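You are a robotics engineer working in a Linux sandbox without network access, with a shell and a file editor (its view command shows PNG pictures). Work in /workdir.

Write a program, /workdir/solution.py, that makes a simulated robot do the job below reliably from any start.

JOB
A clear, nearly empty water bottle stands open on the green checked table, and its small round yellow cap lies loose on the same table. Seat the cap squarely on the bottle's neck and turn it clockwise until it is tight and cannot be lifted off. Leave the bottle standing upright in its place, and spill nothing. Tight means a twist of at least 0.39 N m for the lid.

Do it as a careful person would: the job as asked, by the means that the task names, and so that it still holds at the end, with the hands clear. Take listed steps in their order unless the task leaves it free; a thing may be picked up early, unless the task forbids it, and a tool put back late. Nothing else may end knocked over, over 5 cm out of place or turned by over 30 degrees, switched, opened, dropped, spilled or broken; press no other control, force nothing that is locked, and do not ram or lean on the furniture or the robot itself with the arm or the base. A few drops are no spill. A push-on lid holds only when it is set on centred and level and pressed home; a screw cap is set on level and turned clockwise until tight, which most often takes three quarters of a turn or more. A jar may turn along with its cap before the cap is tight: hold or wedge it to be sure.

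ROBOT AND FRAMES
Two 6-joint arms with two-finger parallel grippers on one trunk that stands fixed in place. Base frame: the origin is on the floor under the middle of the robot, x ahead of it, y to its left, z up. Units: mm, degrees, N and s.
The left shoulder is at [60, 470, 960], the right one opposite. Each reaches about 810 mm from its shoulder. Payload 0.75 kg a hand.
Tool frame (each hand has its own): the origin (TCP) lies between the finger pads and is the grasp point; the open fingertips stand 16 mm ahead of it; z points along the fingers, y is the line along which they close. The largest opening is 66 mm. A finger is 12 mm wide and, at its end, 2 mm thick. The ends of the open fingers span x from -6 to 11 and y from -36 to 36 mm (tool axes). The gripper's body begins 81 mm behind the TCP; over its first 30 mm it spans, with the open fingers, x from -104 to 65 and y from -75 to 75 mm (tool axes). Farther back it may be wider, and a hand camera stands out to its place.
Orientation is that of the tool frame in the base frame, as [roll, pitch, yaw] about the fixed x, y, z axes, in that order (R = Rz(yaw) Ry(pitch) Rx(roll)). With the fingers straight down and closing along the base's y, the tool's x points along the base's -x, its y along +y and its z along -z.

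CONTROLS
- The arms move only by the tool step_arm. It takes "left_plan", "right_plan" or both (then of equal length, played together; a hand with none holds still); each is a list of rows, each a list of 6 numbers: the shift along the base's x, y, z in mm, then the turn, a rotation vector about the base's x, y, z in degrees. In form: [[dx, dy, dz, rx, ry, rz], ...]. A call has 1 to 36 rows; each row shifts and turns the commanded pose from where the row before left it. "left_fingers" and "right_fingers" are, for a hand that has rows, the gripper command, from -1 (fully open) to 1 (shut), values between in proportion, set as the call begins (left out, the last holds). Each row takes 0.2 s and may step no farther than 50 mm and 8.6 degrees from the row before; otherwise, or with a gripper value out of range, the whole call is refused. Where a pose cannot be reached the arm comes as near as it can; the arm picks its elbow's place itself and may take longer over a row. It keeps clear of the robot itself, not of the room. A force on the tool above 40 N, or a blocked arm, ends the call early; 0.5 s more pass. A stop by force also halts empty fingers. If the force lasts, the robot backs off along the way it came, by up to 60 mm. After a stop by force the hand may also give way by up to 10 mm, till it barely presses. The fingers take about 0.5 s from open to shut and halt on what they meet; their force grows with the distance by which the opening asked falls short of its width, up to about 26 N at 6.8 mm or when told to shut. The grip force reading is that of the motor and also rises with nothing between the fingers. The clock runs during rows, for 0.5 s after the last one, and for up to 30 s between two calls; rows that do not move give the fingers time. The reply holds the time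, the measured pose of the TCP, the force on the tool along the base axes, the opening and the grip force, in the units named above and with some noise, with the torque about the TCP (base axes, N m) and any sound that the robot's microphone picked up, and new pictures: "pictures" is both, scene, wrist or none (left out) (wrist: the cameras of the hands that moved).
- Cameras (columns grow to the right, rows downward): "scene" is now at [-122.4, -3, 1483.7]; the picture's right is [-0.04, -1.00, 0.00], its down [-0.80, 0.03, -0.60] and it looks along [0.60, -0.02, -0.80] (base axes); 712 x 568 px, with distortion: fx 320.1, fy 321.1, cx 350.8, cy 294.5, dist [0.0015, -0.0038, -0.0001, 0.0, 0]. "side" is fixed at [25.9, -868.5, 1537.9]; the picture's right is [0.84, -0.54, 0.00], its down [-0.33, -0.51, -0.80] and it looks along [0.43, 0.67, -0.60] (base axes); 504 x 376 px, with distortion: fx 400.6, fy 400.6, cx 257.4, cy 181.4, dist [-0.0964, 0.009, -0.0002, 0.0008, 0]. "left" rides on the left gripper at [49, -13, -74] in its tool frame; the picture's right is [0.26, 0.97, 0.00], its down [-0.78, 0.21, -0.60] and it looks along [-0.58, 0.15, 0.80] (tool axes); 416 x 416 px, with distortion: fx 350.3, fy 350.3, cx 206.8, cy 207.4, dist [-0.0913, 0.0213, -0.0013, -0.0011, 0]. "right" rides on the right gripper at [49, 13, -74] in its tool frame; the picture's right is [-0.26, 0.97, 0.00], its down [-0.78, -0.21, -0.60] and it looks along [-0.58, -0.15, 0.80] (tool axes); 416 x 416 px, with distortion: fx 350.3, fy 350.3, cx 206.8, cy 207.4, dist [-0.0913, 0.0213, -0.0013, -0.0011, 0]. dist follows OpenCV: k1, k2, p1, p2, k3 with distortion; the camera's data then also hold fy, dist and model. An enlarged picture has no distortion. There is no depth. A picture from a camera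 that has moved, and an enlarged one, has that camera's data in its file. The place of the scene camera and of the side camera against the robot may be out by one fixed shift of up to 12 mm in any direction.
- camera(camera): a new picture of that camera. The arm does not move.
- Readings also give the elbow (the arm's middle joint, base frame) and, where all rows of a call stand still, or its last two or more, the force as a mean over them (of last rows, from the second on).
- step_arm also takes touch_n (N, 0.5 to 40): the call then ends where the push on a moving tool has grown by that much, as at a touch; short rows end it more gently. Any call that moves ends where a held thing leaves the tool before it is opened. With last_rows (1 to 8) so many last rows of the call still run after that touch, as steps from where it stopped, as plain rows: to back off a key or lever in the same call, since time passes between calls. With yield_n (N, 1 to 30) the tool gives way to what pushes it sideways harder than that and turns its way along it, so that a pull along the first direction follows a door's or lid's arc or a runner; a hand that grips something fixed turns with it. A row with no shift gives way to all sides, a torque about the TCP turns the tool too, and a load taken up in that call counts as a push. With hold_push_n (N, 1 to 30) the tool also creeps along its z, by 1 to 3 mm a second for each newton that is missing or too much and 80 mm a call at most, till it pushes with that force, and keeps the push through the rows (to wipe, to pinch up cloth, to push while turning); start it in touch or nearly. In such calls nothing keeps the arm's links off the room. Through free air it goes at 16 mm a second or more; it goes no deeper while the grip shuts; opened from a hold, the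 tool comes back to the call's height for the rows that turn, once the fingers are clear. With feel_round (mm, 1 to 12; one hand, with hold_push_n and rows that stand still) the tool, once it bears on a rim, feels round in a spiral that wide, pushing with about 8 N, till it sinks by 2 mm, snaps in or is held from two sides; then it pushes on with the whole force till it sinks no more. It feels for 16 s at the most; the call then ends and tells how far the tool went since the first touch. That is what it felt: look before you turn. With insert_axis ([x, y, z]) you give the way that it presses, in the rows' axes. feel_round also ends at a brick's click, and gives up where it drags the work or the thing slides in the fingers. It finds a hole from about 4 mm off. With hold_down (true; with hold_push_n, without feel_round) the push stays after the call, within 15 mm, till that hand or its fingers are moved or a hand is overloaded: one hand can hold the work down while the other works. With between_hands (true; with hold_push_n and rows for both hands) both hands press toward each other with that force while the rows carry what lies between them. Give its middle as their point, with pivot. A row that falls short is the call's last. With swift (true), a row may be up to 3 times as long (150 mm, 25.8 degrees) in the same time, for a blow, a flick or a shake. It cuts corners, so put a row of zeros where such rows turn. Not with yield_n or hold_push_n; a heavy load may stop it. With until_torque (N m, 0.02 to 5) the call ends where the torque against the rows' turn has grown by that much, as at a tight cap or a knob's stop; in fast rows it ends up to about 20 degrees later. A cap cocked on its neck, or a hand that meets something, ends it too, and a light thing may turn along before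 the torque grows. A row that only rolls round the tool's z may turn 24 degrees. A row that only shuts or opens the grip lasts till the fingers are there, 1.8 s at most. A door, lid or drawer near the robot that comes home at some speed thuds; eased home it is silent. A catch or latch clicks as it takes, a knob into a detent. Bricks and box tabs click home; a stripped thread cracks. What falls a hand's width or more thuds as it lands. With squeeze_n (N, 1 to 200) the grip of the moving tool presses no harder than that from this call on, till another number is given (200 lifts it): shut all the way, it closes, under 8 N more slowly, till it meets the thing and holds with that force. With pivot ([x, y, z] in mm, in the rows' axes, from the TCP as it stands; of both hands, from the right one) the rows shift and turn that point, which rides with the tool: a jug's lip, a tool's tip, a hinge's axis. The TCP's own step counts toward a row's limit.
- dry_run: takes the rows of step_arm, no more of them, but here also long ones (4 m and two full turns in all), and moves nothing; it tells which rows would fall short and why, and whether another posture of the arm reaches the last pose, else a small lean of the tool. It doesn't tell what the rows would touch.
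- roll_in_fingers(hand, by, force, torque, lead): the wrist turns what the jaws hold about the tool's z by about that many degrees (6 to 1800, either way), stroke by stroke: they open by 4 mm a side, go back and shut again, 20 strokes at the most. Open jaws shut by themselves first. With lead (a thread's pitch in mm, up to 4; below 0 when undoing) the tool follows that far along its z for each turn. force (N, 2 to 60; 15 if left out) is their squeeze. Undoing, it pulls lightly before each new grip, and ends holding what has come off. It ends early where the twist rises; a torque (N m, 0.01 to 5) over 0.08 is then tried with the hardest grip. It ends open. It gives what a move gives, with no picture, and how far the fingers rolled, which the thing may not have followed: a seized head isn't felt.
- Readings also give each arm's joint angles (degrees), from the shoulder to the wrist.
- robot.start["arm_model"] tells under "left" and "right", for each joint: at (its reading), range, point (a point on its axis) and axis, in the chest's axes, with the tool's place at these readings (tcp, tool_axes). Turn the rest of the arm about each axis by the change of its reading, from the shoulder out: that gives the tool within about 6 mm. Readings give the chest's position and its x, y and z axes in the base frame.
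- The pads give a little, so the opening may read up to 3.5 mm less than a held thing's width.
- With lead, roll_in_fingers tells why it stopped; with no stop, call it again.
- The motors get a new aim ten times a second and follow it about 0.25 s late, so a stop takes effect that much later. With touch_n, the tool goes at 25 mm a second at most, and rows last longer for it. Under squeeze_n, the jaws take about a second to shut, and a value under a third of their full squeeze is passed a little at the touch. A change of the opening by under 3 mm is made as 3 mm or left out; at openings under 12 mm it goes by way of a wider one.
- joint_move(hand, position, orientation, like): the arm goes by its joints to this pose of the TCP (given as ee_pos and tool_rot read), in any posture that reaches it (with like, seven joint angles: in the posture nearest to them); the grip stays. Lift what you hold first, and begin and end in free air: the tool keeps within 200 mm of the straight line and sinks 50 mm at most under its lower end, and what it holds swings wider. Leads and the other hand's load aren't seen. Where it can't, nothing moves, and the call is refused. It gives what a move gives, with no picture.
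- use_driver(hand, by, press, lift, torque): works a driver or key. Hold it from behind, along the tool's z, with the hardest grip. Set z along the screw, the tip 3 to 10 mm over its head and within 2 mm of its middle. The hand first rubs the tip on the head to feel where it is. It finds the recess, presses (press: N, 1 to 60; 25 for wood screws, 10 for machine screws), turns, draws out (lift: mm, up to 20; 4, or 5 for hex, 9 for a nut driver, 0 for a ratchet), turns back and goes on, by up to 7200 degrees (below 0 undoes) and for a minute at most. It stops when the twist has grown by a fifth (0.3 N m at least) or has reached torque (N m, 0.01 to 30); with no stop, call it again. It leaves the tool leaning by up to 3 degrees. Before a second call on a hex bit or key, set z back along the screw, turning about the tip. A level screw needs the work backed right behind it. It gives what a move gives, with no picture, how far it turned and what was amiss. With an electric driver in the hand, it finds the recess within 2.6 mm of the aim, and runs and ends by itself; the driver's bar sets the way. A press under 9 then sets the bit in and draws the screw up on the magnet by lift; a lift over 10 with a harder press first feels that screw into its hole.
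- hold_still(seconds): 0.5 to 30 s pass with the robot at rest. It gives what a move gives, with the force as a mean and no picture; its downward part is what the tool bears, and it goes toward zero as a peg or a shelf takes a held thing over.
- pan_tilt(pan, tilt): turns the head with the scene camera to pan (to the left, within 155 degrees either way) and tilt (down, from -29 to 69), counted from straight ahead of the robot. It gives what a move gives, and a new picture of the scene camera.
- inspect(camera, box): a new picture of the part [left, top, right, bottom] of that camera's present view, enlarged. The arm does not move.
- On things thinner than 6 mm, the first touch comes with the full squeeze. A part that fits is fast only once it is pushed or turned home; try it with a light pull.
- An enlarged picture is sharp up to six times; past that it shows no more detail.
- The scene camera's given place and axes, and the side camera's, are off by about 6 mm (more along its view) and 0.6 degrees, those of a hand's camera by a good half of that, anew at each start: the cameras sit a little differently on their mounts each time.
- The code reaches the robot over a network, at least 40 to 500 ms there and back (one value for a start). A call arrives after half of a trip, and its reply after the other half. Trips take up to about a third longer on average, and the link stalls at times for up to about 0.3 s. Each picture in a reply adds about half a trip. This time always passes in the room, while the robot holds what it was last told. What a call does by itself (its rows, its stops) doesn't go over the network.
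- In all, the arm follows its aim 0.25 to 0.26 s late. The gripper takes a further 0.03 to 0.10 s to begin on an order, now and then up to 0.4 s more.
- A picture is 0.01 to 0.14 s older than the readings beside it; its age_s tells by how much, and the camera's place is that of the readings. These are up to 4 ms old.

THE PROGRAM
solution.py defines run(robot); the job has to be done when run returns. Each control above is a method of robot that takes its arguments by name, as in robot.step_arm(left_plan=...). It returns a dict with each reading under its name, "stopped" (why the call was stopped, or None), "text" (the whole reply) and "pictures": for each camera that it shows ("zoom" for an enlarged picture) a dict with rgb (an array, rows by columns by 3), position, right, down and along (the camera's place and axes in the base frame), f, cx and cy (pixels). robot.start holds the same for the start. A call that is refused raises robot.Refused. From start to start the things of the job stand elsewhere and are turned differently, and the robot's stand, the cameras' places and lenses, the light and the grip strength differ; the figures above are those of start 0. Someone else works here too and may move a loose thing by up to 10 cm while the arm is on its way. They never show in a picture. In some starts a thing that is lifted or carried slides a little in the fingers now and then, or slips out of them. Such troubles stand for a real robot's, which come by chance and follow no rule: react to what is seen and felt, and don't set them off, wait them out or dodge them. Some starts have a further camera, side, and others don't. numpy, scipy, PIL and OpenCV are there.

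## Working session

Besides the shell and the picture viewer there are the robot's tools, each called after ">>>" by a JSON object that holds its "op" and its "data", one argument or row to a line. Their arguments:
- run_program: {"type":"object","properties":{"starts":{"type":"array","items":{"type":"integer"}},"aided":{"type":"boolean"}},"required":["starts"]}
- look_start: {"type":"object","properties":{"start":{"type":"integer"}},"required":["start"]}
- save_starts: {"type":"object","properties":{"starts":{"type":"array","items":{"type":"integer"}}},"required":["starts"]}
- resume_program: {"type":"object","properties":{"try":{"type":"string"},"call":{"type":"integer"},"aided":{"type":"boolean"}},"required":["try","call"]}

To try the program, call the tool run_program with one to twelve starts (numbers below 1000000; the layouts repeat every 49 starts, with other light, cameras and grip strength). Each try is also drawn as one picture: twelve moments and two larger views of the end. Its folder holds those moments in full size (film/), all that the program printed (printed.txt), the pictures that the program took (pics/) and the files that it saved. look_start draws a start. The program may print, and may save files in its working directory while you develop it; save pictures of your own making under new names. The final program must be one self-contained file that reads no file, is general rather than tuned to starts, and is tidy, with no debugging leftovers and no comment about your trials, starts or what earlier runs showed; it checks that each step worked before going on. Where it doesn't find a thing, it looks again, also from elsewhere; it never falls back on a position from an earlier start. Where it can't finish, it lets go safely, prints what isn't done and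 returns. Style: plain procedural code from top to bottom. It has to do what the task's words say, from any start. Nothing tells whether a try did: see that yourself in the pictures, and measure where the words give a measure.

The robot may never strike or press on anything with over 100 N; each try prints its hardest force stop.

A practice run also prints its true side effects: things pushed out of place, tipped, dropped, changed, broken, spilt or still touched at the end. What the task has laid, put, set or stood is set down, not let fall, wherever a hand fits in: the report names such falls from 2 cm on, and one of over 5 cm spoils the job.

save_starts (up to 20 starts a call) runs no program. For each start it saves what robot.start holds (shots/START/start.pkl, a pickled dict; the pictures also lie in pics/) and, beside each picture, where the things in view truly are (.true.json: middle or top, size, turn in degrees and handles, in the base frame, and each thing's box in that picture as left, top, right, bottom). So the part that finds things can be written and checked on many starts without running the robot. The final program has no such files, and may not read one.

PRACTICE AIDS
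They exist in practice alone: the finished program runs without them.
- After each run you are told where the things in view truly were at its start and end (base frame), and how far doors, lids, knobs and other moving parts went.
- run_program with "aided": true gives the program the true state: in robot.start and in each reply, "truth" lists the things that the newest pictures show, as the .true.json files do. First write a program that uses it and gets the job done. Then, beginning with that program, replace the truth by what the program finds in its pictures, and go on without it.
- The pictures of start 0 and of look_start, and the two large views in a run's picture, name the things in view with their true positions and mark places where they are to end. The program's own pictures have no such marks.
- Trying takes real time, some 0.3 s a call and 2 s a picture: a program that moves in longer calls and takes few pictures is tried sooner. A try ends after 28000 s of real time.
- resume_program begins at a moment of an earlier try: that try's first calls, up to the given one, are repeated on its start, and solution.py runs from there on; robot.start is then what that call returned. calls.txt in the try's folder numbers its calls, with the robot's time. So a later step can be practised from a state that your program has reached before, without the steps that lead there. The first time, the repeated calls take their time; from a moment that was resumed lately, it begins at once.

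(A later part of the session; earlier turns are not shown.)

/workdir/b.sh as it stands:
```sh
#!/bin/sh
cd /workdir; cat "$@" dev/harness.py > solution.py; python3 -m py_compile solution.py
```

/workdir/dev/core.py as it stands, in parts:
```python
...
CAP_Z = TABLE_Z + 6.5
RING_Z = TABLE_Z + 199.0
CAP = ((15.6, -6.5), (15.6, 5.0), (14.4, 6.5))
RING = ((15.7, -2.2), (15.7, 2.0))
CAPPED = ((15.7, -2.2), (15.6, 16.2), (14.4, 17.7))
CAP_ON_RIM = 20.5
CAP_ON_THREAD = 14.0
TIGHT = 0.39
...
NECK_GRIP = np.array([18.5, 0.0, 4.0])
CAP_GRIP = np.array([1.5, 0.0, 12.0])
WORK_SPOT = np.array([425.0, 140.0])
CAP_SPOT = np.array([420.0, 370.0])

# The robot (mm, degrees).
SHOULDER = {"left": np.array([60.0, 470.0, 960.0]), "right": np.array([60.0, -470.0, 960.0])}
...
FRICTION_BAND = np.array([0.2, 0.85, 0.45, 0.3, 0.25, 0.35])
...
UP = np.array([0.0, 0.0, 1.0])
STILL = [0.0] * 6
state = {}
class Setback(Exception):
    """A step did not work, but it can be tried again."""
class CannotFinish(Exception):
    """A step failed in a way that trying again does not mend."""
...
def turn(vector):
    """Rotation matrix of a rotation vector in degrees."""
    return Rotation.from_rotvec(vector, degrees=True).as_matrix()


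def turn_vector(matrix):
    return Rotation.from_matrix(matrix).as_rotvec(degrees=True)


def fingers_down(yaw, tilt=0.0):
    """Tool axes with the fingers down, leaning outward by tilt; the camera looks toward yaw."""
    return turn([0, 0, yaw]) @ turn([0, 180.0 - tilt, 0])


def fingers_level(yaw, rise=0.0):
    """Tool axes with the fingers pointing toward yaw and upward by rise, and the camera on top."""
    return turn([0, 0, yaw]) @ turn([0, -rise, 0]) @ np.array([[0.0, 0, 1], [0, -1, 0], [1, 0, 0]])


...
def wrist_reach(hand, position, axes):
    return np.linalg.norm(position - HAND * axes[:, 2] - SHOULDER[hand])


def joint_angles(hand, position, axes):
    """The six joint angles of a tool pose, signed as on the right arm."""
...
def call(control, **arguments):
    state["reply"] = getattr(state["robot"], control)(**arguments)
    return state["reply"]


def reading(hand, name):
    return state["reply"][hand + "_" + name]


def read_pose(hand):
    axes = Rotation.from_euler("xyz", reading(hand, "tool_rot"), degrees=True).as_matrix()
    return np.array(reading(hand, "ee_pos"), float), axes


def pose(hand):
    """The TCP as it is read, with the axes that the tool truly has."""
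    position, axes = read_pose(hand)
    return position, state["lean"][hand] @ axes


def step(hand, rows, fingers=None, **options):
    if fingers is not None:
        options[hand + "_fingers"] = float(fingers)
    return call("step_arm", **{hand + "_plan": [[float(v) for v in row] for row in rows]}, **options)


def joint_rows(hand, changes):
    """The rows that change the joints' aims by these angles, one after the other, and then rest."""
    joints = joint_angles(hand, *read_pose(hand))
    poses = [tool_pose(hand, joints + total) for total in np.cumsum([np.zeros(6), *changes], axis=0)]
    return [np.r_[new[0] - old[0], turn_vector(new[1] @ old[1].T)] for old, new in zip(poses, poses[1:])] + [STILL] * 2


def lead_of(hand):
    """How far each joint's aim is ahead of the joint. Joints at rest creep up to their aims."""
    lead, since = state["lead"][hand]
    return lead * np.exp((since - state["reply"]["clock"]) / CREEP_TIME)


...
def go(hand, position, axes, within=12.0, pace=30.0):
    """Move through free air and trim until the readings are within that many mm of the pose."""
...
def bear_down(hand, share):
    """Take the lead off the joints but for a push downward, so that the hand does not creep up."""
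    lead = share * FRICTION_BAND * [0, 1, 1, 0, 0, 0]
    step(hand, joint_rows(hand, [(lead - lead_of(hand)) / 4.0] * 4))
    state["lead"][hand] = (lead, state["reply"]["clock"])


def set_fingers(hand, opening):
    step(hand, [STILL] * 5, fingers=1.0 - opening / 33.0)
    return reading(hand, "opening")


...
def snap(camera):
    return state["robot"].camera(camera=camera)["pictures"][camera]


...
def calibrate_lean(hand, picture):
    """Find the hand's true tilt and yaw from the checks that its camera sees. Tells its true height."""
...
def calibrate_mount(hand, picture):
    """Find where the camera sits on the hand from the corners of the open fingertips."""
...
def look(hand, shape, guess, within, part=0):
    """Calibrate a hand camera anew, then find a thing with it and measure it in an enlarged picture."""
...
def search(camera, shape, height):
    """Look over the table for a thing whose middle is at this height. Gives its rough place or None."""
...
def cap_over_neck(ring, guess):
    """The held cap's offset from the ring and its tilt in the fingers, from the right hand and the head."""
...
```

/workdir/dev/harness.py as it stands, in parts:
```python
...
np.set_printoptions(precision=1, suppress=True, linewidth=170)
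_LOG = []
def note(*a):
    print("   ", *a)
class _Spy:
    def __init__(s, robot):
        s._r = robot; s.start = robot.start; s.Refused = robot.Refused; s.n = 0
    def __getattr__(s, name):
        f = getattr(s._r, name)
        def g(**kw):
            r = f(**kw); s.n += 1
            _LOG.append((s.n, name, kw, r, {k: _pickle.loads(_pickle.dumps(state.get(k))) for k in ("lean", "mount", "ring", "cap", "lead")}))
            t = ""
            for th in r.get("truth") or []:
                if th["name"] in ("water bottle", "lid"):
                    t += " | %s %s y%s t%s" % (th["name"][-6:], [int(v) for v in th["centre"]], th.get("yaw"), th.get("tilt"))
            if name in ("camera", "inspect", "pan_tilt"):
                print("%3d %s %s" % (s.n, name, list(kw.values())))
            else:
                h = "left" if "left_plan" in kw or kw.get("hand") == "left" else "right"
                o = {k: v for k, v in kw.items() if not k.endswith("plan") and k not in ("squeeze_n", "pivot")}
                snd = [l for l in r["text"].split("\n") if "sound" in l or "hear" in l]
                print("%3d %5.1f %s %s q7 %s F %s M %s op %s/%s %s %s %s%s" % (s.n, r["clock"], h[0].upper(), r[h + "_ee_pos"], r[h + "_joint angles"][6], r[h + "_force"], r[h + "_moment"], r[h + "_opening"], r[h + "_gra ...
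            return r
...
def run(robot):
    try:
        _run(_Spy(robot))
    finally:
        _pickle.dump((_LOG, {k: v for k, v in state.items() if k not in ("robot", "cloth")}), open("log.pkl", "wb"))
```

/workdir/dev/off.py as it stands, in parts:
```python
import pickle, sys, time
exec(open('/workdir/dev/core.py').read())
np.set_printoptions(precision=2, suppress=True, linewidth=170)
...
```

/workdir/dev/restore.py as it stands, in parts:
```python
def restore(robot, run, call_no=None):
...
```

>>> {"op": "resume_program", "data": {
  "try": "022_start6",
  "call": 80,
  "aided": true
}}

```text
start 6: the program ran to its end; ended at 190 s after 25 calls; force stops 0; side effects: water bottle was pushed out of place; water bottle is still touched; water bottle/cap is still touched; picture: runs/024_start6/film.png
truly, at the start (base frame, mm): water bottle middle [395.0, -116.0, 856.0], turned -16.0 degrees; lid middle [450.0, 100.0, 756.0], turned -90.0 degrees
truly, at the end (base frame, mm): water bottle middle [425.0, 131.0, 857.0], turned -27.0 degrees; lid middle [419.0, 130.0, 993.0], turned -51.0 degrees; full paper roll middle [668.0, 133.0, 778.0], turned 60.0 degrees; printer feed button middle [698.0, 13.0, 796.0], slid to -0.0 (shut 0.0, open 2.0); printer test button middle [701.0, -5.0, 796.0], slid to -0.0 (shut 0.0, open 2.0); ballpoint pen middle [604.0, -98.0, 755.0], turned -73.0 degrees; printer power button middle [705.0, -24.0, 796.0], slid to -0.0 (shut 0.0, open 2.0); lid release button middle [745.0, 50.0, 798.0], slid to -0.0 (shut 0.0, open 3.0); packing tape roll middle [644.0, 371.0, 776.0], turned -34.0 degrees; tape dispenser middle [677.0, 354.0, 783.0], turned -34.0 degrees; dispenser roller middle [709.0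, 312.0, 780.0], turned to 0.0 degrees (shut 0.0, open 360.0); label printer middle [743.0, 2.0, 775.0], turned -80.0 degrees; paper end middle [746.0, 2.0, 790.0], its own corners [[747.0, 30.0, 764.0], [756.0, -25.0, 764.0], [763.0, -24.0, 808.0], [754.0, 31.0, 808.0]], 40% lying open; printer lid middle [770.0, 7.0, 801.0], turned to 0.3 degrees (shut 0.0, open 112.0); dispenser roller middle [688.0, 439.0, 780.0], turned to 0.0 degrees (shut 0.0, open 360.0); tape dispenser middle [659.0, 483.0, 783.0], turned -38.0 degrees
truly, parts that move: printer feed button slides from 0 (shut) to 2 (open) mm: -0 at the start, -0 to -0 on the way, -0 at the end; printer test button slides from 0 (shut) to 2 (open) mm: -0 at the start, -0 to -0 on the way, -0 at the end; printer power button slides from 0 (shut) to 2 (open) mm: -0 at the start, -0 to -0 on the way, -0 at the end; lid release button slides from 0 (shut) to 3 (open) mm: -0 at the start, -0 to -0 on the way, -0 at the end; dispenser roller turns from 0 (shut) to 360 (open) degrees: 0 at the start, 0 to 0 on the way, 0 at the end; printer lid turns from 0 (shut) to 112 (open) degrees: 0.3 at the start, 0.3 to 0.3 on the way, 0.3 at the end; dispenser roller turns from 0 (shut) to 360 (open) degrees: 0 at the start, 0 to 0 on the way, 0 at the end
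t2
 15 149.0 L [422.7, 131.3, 1011.7] q7 42.5 F [6.5, -6.2, 5.7] M [0.24, 0.24, 0.0] op 29.9/33.0    | bottle [425, 131, 857] y-27.0 t1 | lid [420, 129, 1004] y-51.0 t2
 16 153.2 L [422.7, 132.5, 1011.0] q7 42.4 F [9.0, -8.5, 6.1] M [0.29, 0.23, 0.02] op 29.9/33.1    | bottle [425, 131, 857] y-27.0 t1 | lid [419, 130, 1003] y-51.0 t2
 17 157.4 L [422.1, 132.0, 1008.6] q7 42.5 F [-4.8, 4.7, -1.8] M [-0.33, -0.15, -0.02] op 29.9/32.9    | bottle [425, 131, 857] y-27.0 t1 | lid [419, 130, 1001] y-51.0 t2
 18 161.7 L [422.0, 131.6, 1008.0] q7 41.8 F [1.1, -0.4, 0.6] M [0.09, 0.05, 0.06] op 29.9/33.0    | bottle [425, 131, 857] y-27.0 t0 | lid [419, 130, 1000] y-51.0 t2
 19 165.9 L [420.7, 132.9, 1008.5] q7 42.5 F [0.9, -1.4, 2.1] M [0.25, 0.18, 0.06] op 29.9/33.0    | bottle [425, 131, 857] y-27.0 t0 | lid [418, 131, 1001] y-51.0 t2
 20 170.2 L [419.7, 134.8, 1009.2] q7 42.4 F [-6.2, 6.2, -4.0] M [-0.31, -0.13, -0.04] op 29.9/33.2    | bottle [425, 131, 857] y-27.0 t0 | lid [417, 133, 1001] y-51.0 t2
 21 174.4 L [421.7, 131.8, 1008.9] q7 42.8 F [0.2, 0.2, 0.1] M [-0.1, 0.04, 0.01] op 29.9/33.4    | bottle [425, 131, 857] y-27.0 t0 | lid [419, 130, 1001] y-51.0 t2
 22 178.6 L [422.2, 132.3, 1006.6] q7 42.6 F [9.3, -8.4, 4.8] M [0.08, 0.09, 0.02] op 29.9/33.2    | bottle [425, 131, 857] y-27.0 t0 | lid [419, 130, 999] y-51.0 t2
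 23 182.8 L [421.1, 131.8, 1007.4] q7 42.8 F [8.9, -9.5, 6.7] M [0.24, 0.24, 0.01] op 29.9/33.1    | bottle [425, 131, 857] y-27.0 t0 | lid [418, 130, 1000] y-51.0 t2
 24 186.7 R [425.6, 132.7, 937.2] q7 23.5 F [0.4, 0.2, 0.5] M [0.02, -0.01, 0.01] op 29.9/32.7 {'seconds': 3}   | bottle [425, 131, 857] y-27.0 t0 | lid [418, 130, 999] y-51.0 t2
 25 189.9 L [421.9, 132.0, 1001.2] q7 42.8 F [7.6, -8.5, 5.7] M [0.26, 0.32, 0.04] op 29.9/32.7    | bottle [425, 131, 857] y-27.0 t0 | lid [419, 130, 993] y-51.0 t2
(0, 0, 0) 0 -> [-3.2 -1.  12. ] [-1.1 -1.1  0.1]
(0, 0, 0) 0 -> [0.  0.5 0.2] [ 0.1  0.4 -0.1]
(0, 0, 0) 0 -> [ 0.  -0.8  1. ] [-0.2 -0.5 -0. ]
(1, 0, 0) 0 -> [ 1.2 -0.1  0.3] [-0.   0.  -0.1]
(0, 1, 0) 0 -> [-0.   1.2 -0.7] [0.  0.1 0. ]
(-1, -1, -3) 0 -> [-0.6 -0.5 -2.4] [ 0.2 -0.1  0. ]
(0, 0, 0) 2.5 -> [-0.7 -0.4 -0.5] [-0.   2.8 -0. ]
(0, 0, 0) -2.5 -> [-0.8  1.3  0.4] [ 0.  -2.6 -0.1]
(-2, 2, 0) 0 -> [-1.   1.9  0.7] [-0.1 -0.1 -0. ]
(2, -2, 0) 0 -> [ 2.  -3.  -0.3] [-0.   0.   0.3]
(0.5, 0.5, 0) 0 -> [ 0.4  0.5 -2.3] [0.  0.3 0. ]
(-0.5, 0, 0) 0 -> [-1.  -0.5  0.8] [-0.1 -0.3 -0. ]
creep [ 0.1  0.5 -0.5]
descent [ 0.7 -0.3 -5.7]
```

```bash
cd /workdir && cat > dev/e23.py <<'E'
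def loop(rise, shares, mask, rest=2):
    rise=np.array(rise,float)
    slack = np.sign(rise) * FRICTION_BAND * mask
    changes = [rise / 2] * 2 + [STILL] + [-(rise + slack) * s for s in np.array(shares)/np.sum(shares)] + [STILL] * rest + [slack]
    state["robot"]._r.step_arm(left_plan=[[float(v) for v in r] for r in joint_rows("left", changes)])
    state["reply"]=state["robot"]._r.hold_still(seconds=0.5)
def run(robot):
    restore(robot, "024_start6", 12)
    out=[]
    def cap(): p,a=read_pose("left"); return p+a@CAP_GRIP, a
    A=[1.0, -2.5, -2.0, 1.2, 4.5, 1.2]; B=[1.0, -2.5, -2.0, 0, 4.5, 0]; C=[1.0,0,-4.0,0,4.0,0]
    slow=[5,5,4,3,2,1.5,1,1,.7,.7,.5,.5]
    for name,args in [("A even",(A,[1]*8,[1,1,0,1,0,1])),("A slow",(A,slow,[1,1,0,1,0,1])),("B slow",(B,slow,[1,1,0,1,0,1])),("B slow noslack",(B,slow,[0]*6)),("C slow",(C,slow,[1,1,0,1,0,1]))]:
        P=[];Q=[]
        for k in range(9):
            loop(*args); P.append(cap()[0]); Q.append(reading("left","joint angles"))
        P=np.array(P[1:]);Q=np.array(Q[1:])
        out.append("%s std %s  joints %s"%(name, np.round(P.std(0),2).tolist(), np.round(Q.std(0),2).tolist()))
    print("\n".join(out))
E
./b.sh dev/core.py dev/job.py dev/restore.py dev/e23.py; head -3 runs/024_start6/calls.txt; tail -2 runs/024_start6/calls.txt
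```

```text
1 3.5 s step_arm
2 8.0 s step_arm
3 8.3 s camera
104 186.7 s hold_still
105 189.9 s step_arm
```

>>> {"op": "resume_program", "data": {
  "try": "024_start6",
  "call": 92
}}

```text
start 6: the program ran to its end; ended at 406 s after 90 calls; force stops 0; side effects: water bottle was pushed out of place; water bottle is still touched; water bottle/cap is still touched; picture: runs/025_start6/film.png
truly, at the start (base frame, mm): water bottle middle [395.0, -116.0, 856.0], turned -16.0 degrees; lid middle [450.0, 100.0, 756.0], turned -90.0 degrees
truly, at the end (base frame, mm): water bottle middle [424.0, 131.0, 856.0], turned -27.0 degrees; lid middle [420.0, 131.0, 1003.0], turned -51.0 degrees; full paper roll middle [668.0, 133.0, 778.0], turned 60.0 degrees; printer feed button middle [698.0, 13.0, 796.0], slid to -0.0 (shut 0.0, open 2.0); printer test button middle [701.0, -5.0, 796.0], slid to -0.0 (shut 0.0, open 2.0); ballpoint pen middle [604.0, -98.0, 755.0], turned -73.0 degrees; printer power button middle [705.0, -24.0, 796.0], slid to -0.0 (shut 0.0, open 2.0); lid release button middle [745.0, 50.0, 798.0], slid to -0.0 (shut 0.0, open 3.0); packing tape roll middle [644.0, 371.0, 776.0], turned -34.0 degrees; tape dispenser middle [677.0, 354.0, 783.0], turned -34.0 degrees; dispenser roller middle [709.0, 312.0, 780.0], turned to 0.0 degrees (shut 0.0, open 360.0); label printer middle [743.0, 2.0, 775.0], turned -80.0 degrees; paper end middle [746.0, 2.0, 790.0], its own corners [[747.0, 30.0, 764.0], [756.0, -25.0, 764.0], [763.0, -24.0, 808.0], [754.0, 31.0, 808.0]], 40% lying open; printer lid middle [770.0, 7.0, 801.0], turned to 0.3 degrees (shut 0.0, open 112.0); dispenser roller middle [688.0, 439.0,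 780.0], turned to 0.0 degrees (shut 0.0, open 360.0); tape dispenser middle [659.0, 483.0, 783.0], turned -38.0 degrees
truly, parts that move: printer feed button slides from 0 (shut) to 2 (open) mm: -0 at the start, -0 to -0 on the way, -0 at the end; printer test button slides from 0 (shut) to 2 (open) mm: -0 at the start, -0 to -0 on the way, -0 at the end; printer power button slides from 0 (shut) to 2 (open) mm: -0 at the start, -0 to -0 on the way, -0 at the end; lid release button slides from 0 (shut) to 3 (open) mm: -0 at the start, -0 to -0 on the way, -0 at the end; dispenser roller turns from 0 (shut) to 360 (open) degrees: 0 at the start, 0 to 0 on the way, 0 at the end; printer lid turns from 0 (shut) to 112 (open) degrees: 0.3 at the start, 0.3 to 0.3 on the way, 0.3 at the end; dispenser roller turns from 0 (shut) to 360 (open) degrees: 0 at the start, 0 to 0 on the way, 0 at the end
A even std [0.38, 0.48, 0.78]  joints [0.05, 0.16, 0.0, 0.19, 0.05, 0.17, 0.09]
A slow std [0.32, 0.34, 0.52]  joints [0.04, 0.11, 0.0, 0.17, 0.09, 0.12, 0.03]
B slow std [0.29, 0.33, 1.2]  joints [0.04, 0.14, 0.0, 0.23, 0.0, 0.26, 0.07]
B slow noslack std [0.41, 0.21, 0.78]  joints [0.03, 0.09, 0.0, 0.15, 0.0, 0.07, 0.03]
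C slow std [0.35, 0.37, 2.26]  joints [0.05, 0.11, 0.0, 0.37, 0.03, 0.35, 0.04]
```

```bash
cd /workdir && cp dev/job.py dev/job2.py && cat > dev/job.py <<'E'


# ---------------------------------------------------------------- steps for either hand

def park(hand):
    if hand == "left":
        go(hand, np.array([330.0, 420.0, 1100.0]), fingers_down(0))
    else:
        go(hand, np.array([420.0, -400.0, 1100.0]), fingers_level(75))


def let_go(hand):
    """Open the hand, draw it straight back from whatever it is near, and park it."""
    set_fingers(hand, 66.0)
    position, axes = pose(hand)
    if position[2] < 1020.0:
        position = position - 90.0 * axes[:, 2]
        go(hand, position, axes, pace=15.0)
        if hand == "right":
            go(hand, np.r_[position[:2], 1080.0], axes)
    park(hand)


def holds(hand):
    return 18.0 < reading(hand, "opening") < 62.0 and reading(hand, "grasp_force") > 8.0


def locate(shape, height):
    """Look for a thing with the head, then with the free left hand from above. Gives its place or None."""
    for pan, tilt in ((0, 48), (10, 42), (-10, 54)):
        call("pan_tilt", pan=pan, tilt=tilt)
        place = search("scene", shape, height)
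        if place is not None:
            return place
    if not holds("left"):
        for x, y, yaw in ((300, 300, -50), (480, 330, -90), (260, 140, -20)):
            go("left", np.array([x, y, 1100.0]), fingers_down(yaw))
            calibrate_lean("left", snap("left"))
            place = search("left", shape, height)
            if place is not None:
                break
        park("left")
    return place


def grip(hand, shape, place, axes, standoffs, part=0):
    """Close in on the cap or the neck, measuring it anew at each stop, and shut the fingers on it."""
    in_hand = CAP_GRIP if hand == "left" else NECK_GRIP
    for stop in range(len(standoffs) + 5):
        back = standoffs[stop] if stop < len(standoffs) else 0.0
        go(hand, place - axes @ in_hand - back * axes[:, 2], axes, 4.0 if back else 1.3, 15.0)
        place = look(hand, shape, place, 20.0, part)
        if place is None:
            raise Setback("the thing before the %s hand is not where it was" % hand)
        position, now_axes = pose(hand)
        miss = abs((place - position) @ now_axes - in_hand).max()
        note("in hand", (place - position) @ now_axes)
        if miss < 1.8:
            break
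    if miss > 4.0:
        raise Setback("the %s hand does not settle round the thing" % hand)
    bear_down(hand, 0.0)
    set_fingers(hand, 40.0)
    if not 24.0 < set_fingers(hand, 0.0) < 38.0:
        raise Setback("the %s hand has missed its grip" % hand)
    return place


def set_down(hand):
    """Lower the hand until the table stops what it holds, take the push off again, and open it."""
    position, axes = pose(hand)
    go(hand, position - 5.0 * UP, axes)
    heights = [pose(hand)[0][2]]
    while len(heights) < 3 or heights[-3] - heights[-1] > 4.0:
        if step(hand, [[0, 0, -2.0, 0, 0, 0]] * 3 + [STILL])["stopped"] or len(heights) > 14:
            raise Setback("the %s hand does not find the table" % hand)
        heights.append(pose(hand)[0][2])
    push = 6.0 * (len(heights) - 1) - (heights[0] - heights[-1])
    step(hand, [[0, 0, push / 2, 0, 0, 0]] * 2)
    set_fingers(hand, 66.0)


# ---------------------------------------------------------------- the bottle

def bottle_yaw(ring):
    """The direction from which the right arm takes the bottle most easily."""
    def strain(yaw):
        axes = fingers_level(yaw)
        total = 0.2 * abs(yaw - WORK_YAW)
        for position in (ring - 15.0 * UP, ring - 150.0 * axes[:, 2]):
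            joints = joint_angles("right", position, axes)
            total += max(abs(wrist_reach("right", position, axes) - 440.0) - 140.0, 0.0)
            total += 5.0 * max(abs(joints[3] - 100.0) - 60.0, 0.0) + 5.0 * max(joints[4] - 110.0, 0.0)
        return total

    return min(range(40, 125, 5), key=strain)


def hand_yaw():
    forward = pose("right")[1][:, 2]
    return np.degrees(np.arctan2(forward[1], forward[0]))


def bottle_shape():
    return CAPPED if state["cap"] in ("started", "tight") else RING


def grip_neck(axes, standoffs=()):
    state["ring"] = grip("right", bottle_shape(), state["ring"], axes, standoffs)
    bear_down("right", 0.7)


def take_bottle():
    """Find the bottle wherever it stands now and grip its neck."""
    for _ in range(4):
        ring = locate(bottle_shape(), RING_Z)
        if ring is None:
            raise CannotFinish("the bottle is not to be seen standing on the table")
        try:
            axes = fingers_level(bottle_yaw(ring))
            go("right", ring - 150.0 * axes[:, 2] + 130.0 * UP, axes)
            go("right", ring - 150.0 * axes[:, 2] + 40.0 * UP, axes)
            ring = look("right", bottle_shape(), ring, 65.0)
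            if ring is None:
                raise Setback("the bottle is not where the head saw it")
            state["ring"] = ring
            grip_neck(axes, (80.0, 35.0))
            return
        except Setback as trouble:
            print("Taking the bottle again:", trouble)
            let_go("right")
    raise CannotFinish("the bottle could not be gripped")


def carry_bottle(spot, yaw):
    """Carry the bottle low over the table, stand it on a spot and see that it stands between the open fingers."""
    for _ in range(3):
        try:
            position, axes = pose("right")
            go("right", position + CARRY_HEIGHT * UP, axes, 5.0, 10.0)
            start, start_yaw = position + axes @ NECK_GRIP + CARRY_HEIGHT * UP, hand_yaw()
            way = np.r_[spot - start[:2], 0.0]
            legs = int(np.linalg.norm(way) / 70.0) + 1
            for share in np.arange(1, legs + 1) / legs:
                axes = fingers_level(start_yaw + share * (yaw - start_yaw))
                go("right", start + share * way - axes @ NECK_GRIP, axes, 7.0, 15.0)
            calibrate_lean("right", snap("right"))
            go("right", start + way - axes @ NECK_GRIP, axes, 4.0, 15.0)
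            set_down("right")
            position, axes = pose("right")
            ring = look("right", bottle_shape(), position + axes @ NECK_GRIP, 25.0)
            if ring is None:
                raise Setback("the bottle does not stand between the fingers")
            state["ring"] = ring
            return
        except Setback as trouble:
            print("Carrying the bottle again:", trouble)
            if holds("right"):
                set_down("right")
            let_go("right")
            take_bottle()
    raise CannotFinish("the bottle could not be carried")


def move_bottle(spot, yaw, rise=0.0):
    """Stand the bottle on a spot and hold it there by the neck, the fingers pointing up by rise."""
    for _ in range(3):
        carry_bottle(spot, yaw)
        try:
            grip_neck(fingers_level(yaw, rise))
            return
        except Setback as trouble:
            print("Taking the bottle again:", trouble)
            let_go("right")
            take_bottle()
    raise CannotFinish("the bottle could not be held where it was put")


def at_work_spot():
    return np.linalg.norm(state["ring"][:2] - WORK_SPOT) < 25.0 and abs(hand_yaw() - WORK_YAW) < 8.0


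def grip_shoulder():
    """Shift the grip down to the bottle's wider shoulder, where it holds against the twist."""
    if reading("right", "opening") < 40.0:
        position, axes = pose("right")
        set_fingers("right", 66.0)
        go("right", position - 28.0 * UP, axes, 6.0, 6.0)
        if not 40.0 < set_fingers("right", 0.0) < 63.0:
            raise CannotFinish("the right hand has missed the bottle's shoulder")
        bear_down("right", 1.3)


# ---------------------------------------------------------------- picking up the cap

def cap_axes(cap):
    """The most upright way for the left hand to reach the cap, and its tilt."""
    outward = cap - SHOULDER["left"]
    for tilt in (0, 8, 16, 24, 32, 40):
        axes = fingers_down(np.degrees(np.arctan2(outward[1], outward[0])), tilt)
        if wrist_reach("left", cap - axes @ CAP_GRIP, axes) < 588.0:
            return axes, tilt
    raise CannotFinish("the cap lies out of reach")


def lay_cap_down(axes):
    """Lay the held cap on a free spot, where the left hand can take it squarely."""
    position, now_axes = pose("left")
    if position[2] > RING_Z:
        go("left", np.r_[position[:2], 1060.0], now_axes, pace=15.0)
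        go("left", np.r_[CAP_SPOT, 1060.0], axes)
    for height, pace in ((120.0, 30.0), (30.0, 15.0)):
        go("left", np.r_[CAP_SPOT, CAP_Z + height] - axes @ CAP_GRIP, axes, 6.0, pace)
    set_down("left")


def free_left_hand():
    """Leave the cap on the neck if it is on its thread, else on the table, and take the hand away."""
    if state["cap"] == "held":
        state["cap"] = "loose"
        if holds("left"):
            try:
                lay_cap_down(fingers_down(0))
            except Setback as trouble:
                print("Laying the cap down:", trouble)
    let_go("left")


def take_cap_from_bottle():
    """Pick up a cap that has been left lying on the bottle's mouth. Tells whether it was there."""
    go("left", state["ring"] + 120.0 * UP, fingers_down(0))
    cap = look("left", CAP, state["ring"] + CAP_ON_RIM * UP, 40.0, part=1)
    if cap is None:
        park("left")
        return False
    grip("left", CAP, cap, fingers_down(0), (50.0, 20.0), part=1)
    state["cap"] = "held"
    go("left", cap + 80.0 * UP, fingers_down(0), pace=10.0)
    return True


def take_cap():
    """Find the cap, stand the bottle aside if it is in the way, and pick the cap up level."""
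    while state["cap"] == "loose":
        cap = locate(CAP, CAP_Z)
        if cap is None and at_work_spot() and take_cap_from_bottle():
            return
        if cap is None or cap[1] - state["ring"][1] < 200.0:
            aside = np.array([440.0, -200.0 if cap is None else min(cap[1] - 240.0, -100.0)])
            move_bottle(aside, bottle_yaw(np.r_[aside, RING_Z]))
            cap = locate(CAP, CAP_Z)
        if cap is None:
            raise CannotFinish("the cap is not to be seen on the table")
        axes = cap_axes(cap)[0]
        go("left", cap - 120.0 * axes[:, 2], axes)
        cap = look("left", CAP, cap, 50.0)
        if cap is None:
            raise Setback("the cap is not where the head saw it")
        axes, tilt = cap_axes(cap)
        cap = grip("left", CAP, cap + 0.1 * tilt * UP, axes, (60.0, 25.0))
        state["cap"] = "held"
        go("left", cap - 120.0 * axes[:, 2], axes, pace=15.0)
        if tilt:
            lay_cap_down(axes)
            state["cap"] = "loose"
            let_go("left")
    go("left", np.array([380.0, 300.0, 1060.0]), fingers_down(0))


# ---------------------------------------------------------------- seating the cap

def cap_place():
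    position, axes = pose("left")
    return position + axes @ CAP_GRIP


def check_cap_held():
    if not holds("left"):
        raise Setback("the cap has left the fingers")


def lower_anew(shift, swing=np.zeros(3)):
    """Rise and come down on the same path every time, so that friction acts alike, but shifted and turned."""
    position, axes = read_pose("left")
    aim = position + axes @ CAP_GRIP + shift - turn(swing) @ axes @ CAP_GRIP
    rise, resting = np.array([1.0, -2.5, -2.0, 1.2, 4.5, 1.2]), np.array([1, 1, 0, 1, 0, 1])
    change = (joint_angles("left", aim, turn(swing) @ axes) - joint_angles("left", position, axes)
              - resting * lead_of("left"))
    slack, shares = resting * np.sign(rise) * FRICTION_BAND, 0.78 ** np.arange(12)
    changes = [rise / 2] * 2 + [change / 2] * 2 + list(-np.outer(shares / shares.sum(), rise + slack))
    stopped = step("left", joint_rows("left", changes + [STILL] * 2 + [slack]))["stopped"]
    state["lead"]["left"] = (np.zeros(6), 0.0)
    if stopped:
        raise Setback("the left arm was " + stopped)


def hover_over_neck():
    """Bring the cap close over the neck. Gives the ring's place as the left hand's camera sees it."""
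    axes = fingers_down(0)
    for ahead in (0.0, 25.0, -25.0, 50.0, -50.0):
        go("left", state["ring"] + [ahead, 0.0, 120.0], axes, 6.0)
        ring = look("left", RING, state["ring"], 75.0)
        if ring is not None:
            break
    else:
        raise Setback("the left hand's camera does not show the neck")
    go("left", ring - axes @ [10.0, 0.0, 72.0], axes, 4.0)
    closer = look("left", RING, ring, 25.0)
    ring = ring if closer is None else closer
    go("left", ring + (CAP_ON_RIM + 16.0) * UP - axes @ CAP_GRIP, axes, 5.0, 15.0)
    return ring


def seat_cap():
    """Centre and level the cap over the rim by sight, and lower it until it rests on the thread."""
    check_cap_held()
    call("pan_tilt", pan=0, tilt=48)
    ring = hover_over_neck()
    hover, tolerance = (CAP_ON_RIM + 7.0) * UP, 0.6
    lower_anew(ring + hover - cap_place())
    for _ in range(20):
        check_cap_held()
        if abs((cap_place() - ring - hover)[2]) > 4.0:
            lower_anew(ring + hover - cap_place())
            continue
        offset, tilt = cap_over_neck(state["ring"], cap_place() - ring)
        ring = cap_place() - offset
        if abs(turn_vector(turn(-tilt) @ pose("left")[1] @ fingers_down(0).T)[1]) > 10.0:
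            raise Setback("the cap sits askew in the fingers")
        level = np.linalg.norm(tilt) < 3.0
        if np.hypot(*offset[:2]) > tolerance or not level or abs(offset[2] - hover[2]) > 4.0:
            lower_anew(0.85 * (hover - offset), -0.75 * tilt * (not level))
            tolerance += 0.04
            continue
        descent = 0.0
        for depth in (offset[2] - CAP_ON_THREAD + 2.0, 4.0, 4.0):
            step("left", [[0, 0, -depth / 10, 0, 0, 0]] * 10 + [STILL] * 2)
            descent += depth
            note("above seat", round((cap_place() - ring)[2] - CAP_ON_THREAD, 1))
            if (cap_place() - ring)[2] < CAP_ON_THREAD + 2.0:
                check_cap_held()
                return
        step("left", [[0, 0, descent / 4, 0, 0, 0]] * 4)
        lower_anew(np.zeros(3))
    raise Setback("the cap does not go onto the neck")


# ---------------------------------------------------------------- turning the cap

def twist():
    """The torque that the left wrist puts on the cap, clockwise from above."""
    return -read_pose("left")[1][:, 2] @ reading("left", "moment")


def wrist_roll():
    return reading("left", "joint angles")[6]


def turn_cap(angle, pace, rise=0.0, **options):
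    """Turn the left hand clockwise about the upright through the cap. Tells how far it went."""
    before = wrist_roll()
    count = int(np.ceil(abs(angle) / pace))
    row = np.r_[rise * UP, -angle * state["lean"]["left"].T @ UP] / count
    step("left", [row] * count + [STILL] * 2, pivot=(read_pose("left")[1] @ CAP_GRIP).tolist(), **options)
    return before - wrist_roll()


def regrip_cap():
    """Let go of the cap on the neck, turn the hand back and grip the cap squarely."""
    grip_shoulder()
    cap = cap_place()
    for _ in range(3):
        try:
            set_fingers("left", 66.0)
            go("left", pose("left")[0] + 12.0 * UP, pose("left")[1], 7.0)
            turn_cap(wrist_roll() - 40.5, 8.0)
            grip("left", CAP, cap, fingers_down(0), (8.0,), part=1)
            return
        except Setback as trouble:
            print("Gripping the cap again:", trouble)
    raise CannotFinish("the cap could not be gripped again on the neck")


def cap_is_fast():
    """Pull lightly at the cap and see whether the hands stay as far apart as they were."""
    gap = pose("left")[0][2] - pose("right")[0][2]
    step("left", [[0, 0, 3.0, 0, 0, 0]] * 7 + [STILL] * 2)
    note("pull", round(pose("left")[0][2] - pose("right")[0][2] - gap, 1))
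    if pose("left")[0][2] - pose("right")[0][2] > gap + 6.0:
        return False
    step("left", [[0, 0, -3.0, 0, 0, 0]] * 7 + [STILL] * 2)
    return True


def tighten_cap(running):
    """Twist the cap in small steps until it is well past tight or something slips. Tells the twist reached."""
    grip_shoulder()
    twists = [0.0]
    while len(twists) < 20 and max(twists) < 1.45 * TIGHT and np.argmax(twists) >= len(twists) - 4:
        turn_cap(2.5, 1.3)
        twists.append(twist() - running)
        note("twist", round(twists[-1], 2))
    turn_cap(-2.0, 1.0)
    return np.mean(sorted(twists)[-2:])


def screw_cap_on():
    """Turn the seated cap, stroke by stroke, until it is tight. Tells its twist."""
    turned, running, most, tries = 0.0, [], 0.0, 0
    while turned < 1100.0 and tries < 4:
        if wrist_roll() < -105.0 or not holds("left"):
            regrip_cap()
        went = turn_cap(55.0, 5.0, hold_push_n=5, until_torque=0.2)
        turned += went
        note("turned", round(turned), "twist", round(twist(), 2))
        if not state["reply"]["stopped"]:
            state["cap"] = "started"
            running.append(twist())
        elif turned > 150.0 and running:
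            most, tries = max(most, tighten_cap(np.median(running))), tries + 1
            if most > 1.15 * TIGHT:
                break
            regrip_cap()
        elif went < 20.0:
            turn_cap(-turned - 10.0, 5.0, rise=10.0)
            if holds("left") and cap_is_fast():
                raise CannotFinish("the cap has jammed on the neck")
            state["cap"] = "held"
            raise Setback("the cap caught askew on the thread")
    if most < TIGHT:
        raise CannotFinish("the cap's twist reached only %.2f N m" % most)
    if not cap_is_fast():
        raise CannotFinish("the cap lifts off")
    state["cap"] = "tight"
    return most


# ---------------------------------------------------------------- the job

def get_ready():
    """Take both hands out of the head's view and calibrate their cameras."""
    park("left")
    go("right", np.array([430.0, -430.0, 1100.0]), fingers_down(-90))
    for hand in SHOULDER:
        calibrate_mount(hand, snap(hand))
    park("right")


def cap_the_bottle():
    """Pick up the cap, bring the bottle where both hands reach it, and screw the cap on."""
    for _ in range(8):
        try:
            take_cap()
            if not at_work_spot():
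                move_bottle(WORK_SPOT, WORK_YAW, 8.0)
            seat_cap()
            print("The cap is tight, with %.2f N m." % screw_cap_on())
            return
        except Setback as trouble:
            print("Taking the cap again:", trouble)
            free_left_hand()
    raise CannotFinish("the cap could not be put on")


def put_bottle_back():
    """Stand the bottle where it was taken from, turned as it was."""
    if state["home"] is not None and np.linalg.norm(state["ring"][:2] - state["home"]) > 8.0:
        try:
            if not holds("right"):
                raise Setback("the right hand is empty")
            if reading("right", "opening") > 40.0:
                set_down("right")
                grip_neck(fingers_level(WORK_YAW))
        except Setback as trouble:
            print("Taking the bottle again:", trouble)
            let_go("right")
            take_bottle()
        carry_bottle(state["home"], state["home_yaw"])


def free_right_hand():
    if holds("right"):
        set_down("right")
    let_go("right")


def check_result():
    place = None if state["cap"] != "tight" else locate(CAPPED, RING_Z)
    if place is None:
        raise CannotFinish("no tightly capped bottle is seen standing on the table")
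    if np.linalg.norm(place[:2] - state["home"]) > 35.0:
        raise CannotFinish("the bottle is not back in its place")
    print("The capped bottle stands in its place.")


def do_the_job():
    get_ready()
    take_bottle()
    state.update(home=state["ring"][:2], home_yaw=hand_yaw())
    cap_the_bottle()


def run(robot):
    state.update(robot=robot, reply=robot.start, gain={}, cap="loose", home=None,
                 lean={hand: np.eye(3) for hand in SHOULDER}, mount={hand: np.zeros(3) for hand in SHOULDER},
                 lead={hand: (np.zeros(6), 0.0) for hand in SHOULDER}, brightest={hand: 0.0 for hand in SHOULDER})
    for part in (do_the_job, free_left_hand, put_bottle_back, free_right_hand, check_result):
        try:
            part()
        except (Setback, CannotFinish, robot.Refused) as trouble:
            print("Not done:", trouble)
E
python3 - <<'E'
c=open('/workdir/dev/core.py').read()
c=c.replace('''CAP_SPOT = np.array([420.0, 370.0])
''','''WORK_YAW = 75.0
CAP_SPOT = np.array([420.0, 370.0])
CARRY_HEIGHT = 22.0
''')
open('/workdir/dev/core.py','w').write(c)
h=open('/workdir/dev/harness.py').read()
h=h.replace('''    finally:
''','''    finally:
        open("full.txt", "w").write("\\n".join(_OUT))
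''').replace('''_LOG = []
def note(*a):
    print("   ", *a)
''','''_LOG = []
_OUT = []
_print = print
def _log(*a):
    _OUT.append(" ".join(str(v) for v in a))
def print(*a):
    _log(*a); _print("[%d]" % len(_LOG), *a)
def note(*a):
    _log("   ", *a)
''').replace('print("%3d %s %s"','_log("%3d %s %s"').replace('print("%3d %5.1f','_log("%3d %5.1f')
open('/workdir/dev/harness.py','w').write(h)
E
cat > v.sh <<'E'
#!/bin/sh
# v.sh run from to : compact view of the log
cd /workdir; f=$(ls -d runs/$1*)/full.txt
awk -v a=${2:-0} -v b=${3:-9999} '/^ *[0-9]+ /{n=$1} n>=a&&n<=b' $f | grep -v "${4:-^    fit\|^    lean\|^    mount\|camera \[\|inspect \[}" | sed 's/ M \[[^]]*\]//; s/{.right_fingers.*}//; s/{.left_fingers.*}//; s/{.hold_push.*}//; s/  */ /g; s/\.0 t/ t/g; s/, /,/g' | cut -c1-200
E
chmod +x v.sh; ./b.sh dev/core.py dev/job.py
```

```text
(no output)
```

>>> {"op": "run_program", "data": {
  "starts": [6,0,4,5],
  "aided": true
}}

```text
start 6: the program ran to its end; ended at 385 s after 234 calls; force stops 0; side effects: none; picture: runs/026_start6/film.png
truly, at the start (base frame, mm): water bottle middle [395.0, -116.0, 856.0], turned -16.0 degrees; lid middle [450.0, 100.0, 756.0], turned -90.0 degrees
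truly, at the end (base frame, mm): water bottle middle [397.0, -115.0, 856.0], turned -22.0 degrees; lid middle [397.0, -115.0, 960.0], turned 73.0 degrees; notebook leaf middle [654.0, -371.0, 750.0], its own corners [[562.0, -307.0, 750.0], [562.0, -437.0, 750.0], [746.0, -436.0, 752.0], [746.0, -306.0, 752.0]], 100% lying open
truly, parts that move: pen button slides from 0 (shut) to 5 (open) mm: -0 at the start, -0 to -0 on the way, -0 at the end; printer power button slides from 0 (shut) to 2 (open) mm: -0 at the start, -0 to -0 on the way, -0 at the end; printer test button slides from 0 (shut) to 2 (open) mm: -0 at the start, -0 to -0 on the way, -0 at the end; printer feed button slides from 0 (shut) to 2 (open) mm: -0 at the start, -0 to -0 on the way, -0 at the end; lid release button slides from 0 (shut) to 3 (open) mm: -0 at the start, -0 to -0 on the way, -0 at the end; printer lid turns from 0 (shut) to 112 (open) degrees: 0.3 at the start, 0.3 to 0.3 on the way, 0.3 at the end; dispenser roller turns from 0 (shut) to 360 (open) degrees: 0 at the start, 0 to 0 on the way, 0 at the end; dispenser roller turns from 0 (shut) to 360 (open) degrees: 0 at the start, 0 to 0 on the way, 0 at the end
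[89] Taking the cap again: the scene camera does not show the neck
[182] The cap is tight, with 0.58 N m.
[234] The capped bottle stands in its place.

start 0: the program ran to its end; ended at 377 s after 262 calls; force stops 0; side effects: none; picture: runs/026_start0/film.png
truly, at the start (base frame, mm): water bottle middle [586.0, 13.0, 856.0], turned -172.0 degrees; lid middle [500.0, 100.0, 756.0], turned -90.0 degrees
truly, at the end (base frame, mm): water bottle middle [586.0, 12.0, 856.0], turned -179.0 degrees
truly, parts that move: pen button slides from 0 (shut) to 5 (open) mm: -0 at the start, -0 to -0 on the way, -0 at the end; printer power button slides from 0 (shut) to 2 (open) mm: -0 at the start, -0 to -0 on the way, -0 at the end; printer test button slides from 0 (shut) to 2 (open) mm: -0 at the start, -0 to -0 on the way, -0 at the end; printer feed button slides from 0 (shut) to 2 (open) mm: -0 at the start, -0 to -0 on the way, -0 at the end; printer lid turns from 0 (shut) to 112 (open) degrees: 0.3 at the start, 0.3 to 0.3 on the way, 0.3 at the end; lid release button slides from 0 (shut) to 3 (open) mm: -0 at the start, -0 to -0 on the way, -0 at the end; dispenser roller turns from 0 (shut) to 360 (open) degrees: 0 at the start, 0 to 0 on the way, 0 at the end; dispenser roller turns from 0 (shut) to 360 (open) degrees: 0 at the start, 0 to 0 on the way, 0 at the end
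[193] The cap is tight, with 0.54 N m.
[262] The capped bottle stands in its place.

start 4: the program ran to its end; ended at 523 s after 284 calls; force stops 0; side effects: none; picture: runs/026_start4/film.png
truly, at the start (base frame, mm): water bottle middle [429.0, 10.0, 856.0], turned -116.0 degrees; lid middle [450.0, 100.0, 756.0], turned -90.0 degrees; pen button middle [537.0, -117.0, 755.0], slid to -0.0 (shut 0.0, open 5.0)
truly, at the end (base frame, mm): water bottle middle [427.0, 10.0, 856.0], turned -120.0 degrees; lid middle [427.0, 10.0, 960.0], turned 72.0 degrees; notebook leaf middle [654.0, -372.0, 750.0], its own corners [[561.0, -307.0, 750.0], [561.0, -437.0, 750.0], [746.0, -437.0, 752.0], [746.0, -307.0, 752.0]], 100% lying open; pen button middle [537.0, -117.0, 755.0], slid to -0.0 (shut 0.0, open 5.0)
truly, parts that move: pen button slides from 0 (shut) to 5 (open) mm: -0 at the start, -0 to -0 on the way, -0 at the end; printer power button slides from 0 (shut) to 2 (open) mm: -0 at the start, -0 to -0 on the way, -0 at the end; printer test button slides from 0 (shut) to 2 (open) mm: -0 at the start, -0 to -0 on the way, -0 at the end; printer feed button slides from 0 (shut) to 2 (open) mm: -0 at the start, -0 to -0 on the way, -0 at the end; lid release button slides from 0 (shut) to 3 (open) mm: -0 at the start, -0 to -0 on the way, -0 at the end; printer lid turns from 0 (shut) to 112 (open) degrees: 0.3 at the start, 0.3 to 0.3 on the way, 0.3 at the end; dispenser roller turns from 0 (shut) to 360 (open) degrees: 0 at the start, 0 to 0 on the way, 0 at the end; dispenser roller turns from 0 (shut) to 360 (open) degrees: 0 at the start, 0 to 0 on the way, 0 at the end
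[129] Taking the cap again: the left hand does not reach [ 487.  145. 1077.]
[238] The cap is tight, with 0.52 N m.
[284] The capped bottle stands in its place.

start 5: the program ran to its end; ended at 323 s after 225 calls; force stops 0; side effects: none; picture: runs/026_start5/film.png
truly, at the start (base frame, mm): water bottle middle [312.0, -130.0, 856.0], turned 48.0 degrees; lid middle [400.0, 50.0, 756.0], turned -90.0 degrees; pen button middle [487.0, -167.0, 755.0], slid to -0.0 (shut 0.0, open 5.0); ballpoint pen middle [554.0, -148.0, 755.0], turned -73.0 degrees; printer power button middle [655.0, -74.0, 796.0], slid to -0.0 (shut 0.0, open 2.0); printer test button middle [651.0, -55.0, 796.0], slid to -0.0 (shut 0.0, open 2.0); printer feed button middle [648.0, -37.0, 796.0], slid to -0.0 (shut 0.0, open 2.0); full paper roll middle [618.0, 83.0, 778.0], turned 60.0 degrees; notebook leaf middle [604.0, -422.0, 750.0], its own corners [[511.0, -357.0, 750.0], [511.0, -487.0, 750.0], [696.0, -487.0, 752.0], [696.0, -357.0, 752.0]], 100% lying open
truly, at the end (base frame, mm): water bottle middle [301.0, -125.0, 856.0], turned 46.0 degrees; lid middle [301.0, -125.0, 960.0], turned 73.0 degrees; notebook leaf middle [604.0, -422.0, 750.0], its own corners [[511.0, -357.0, 750.0], [511.0, -487.0, 750.0], [696.0, -487.0, 752.0], [696.0, -357.0, 752.0]], 100% lying open; pen button middle [487.0, -167.0, 755.0], slid to -0.0 (shut 0.0, open 5.0); packing tape roll middle [577.0, 452.0, 776.0], turned -38.0 degrees; tape dispenser middle [609.0, 433.0, 783.0], turned -38.0 degrees; ballpoint pen middle [554.0, -148.0, 755.0], turned -73.0 degrees; packing tape roll middle [594.0, 321.0, 776.0], turned -34.0 degrees
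truly, parts that move: pen button slides from 0 (shut) to 5 (open) mm: -0 at the start, -0 to -0 on the way, -0 at the end; printer power button slides from 0 (shut) to 2 (open) mm: -0 at the start, -0 to -0 on the way, -0 at the end; printer test button slides from 0 (shut) to 2 (open) mm: -0 at the start, -0 to -0 on the way, -0 at the end; printer feed button slides from 0 (shut) to 2 (open) mm: -0 at the start, -0 to -0 on the way, -0 at the end; dispenser roller turns from 0 (shut) to 360 (open) degrees: 0 at the start, 0 to 0 on the way, 0 at the end; printer lid turns from 0 (shut) to 112 (open) degrees: 0.3 at the start, 0.3 to 0.3 on the way, 0.3 at the end; lid release button slides from 0 (shut) to 3 (open) mm: -0 at the start, -0 to -0 on the way, -0 at the end; dispenser roller turns from 0 (shut) to 360 (open) degrees: 0 at the start, 0 to 0 on the way, 0 at the end
[175] The cap is tight, with 0.57 N m.
[225] Not done: the bottle is not back in its place
```

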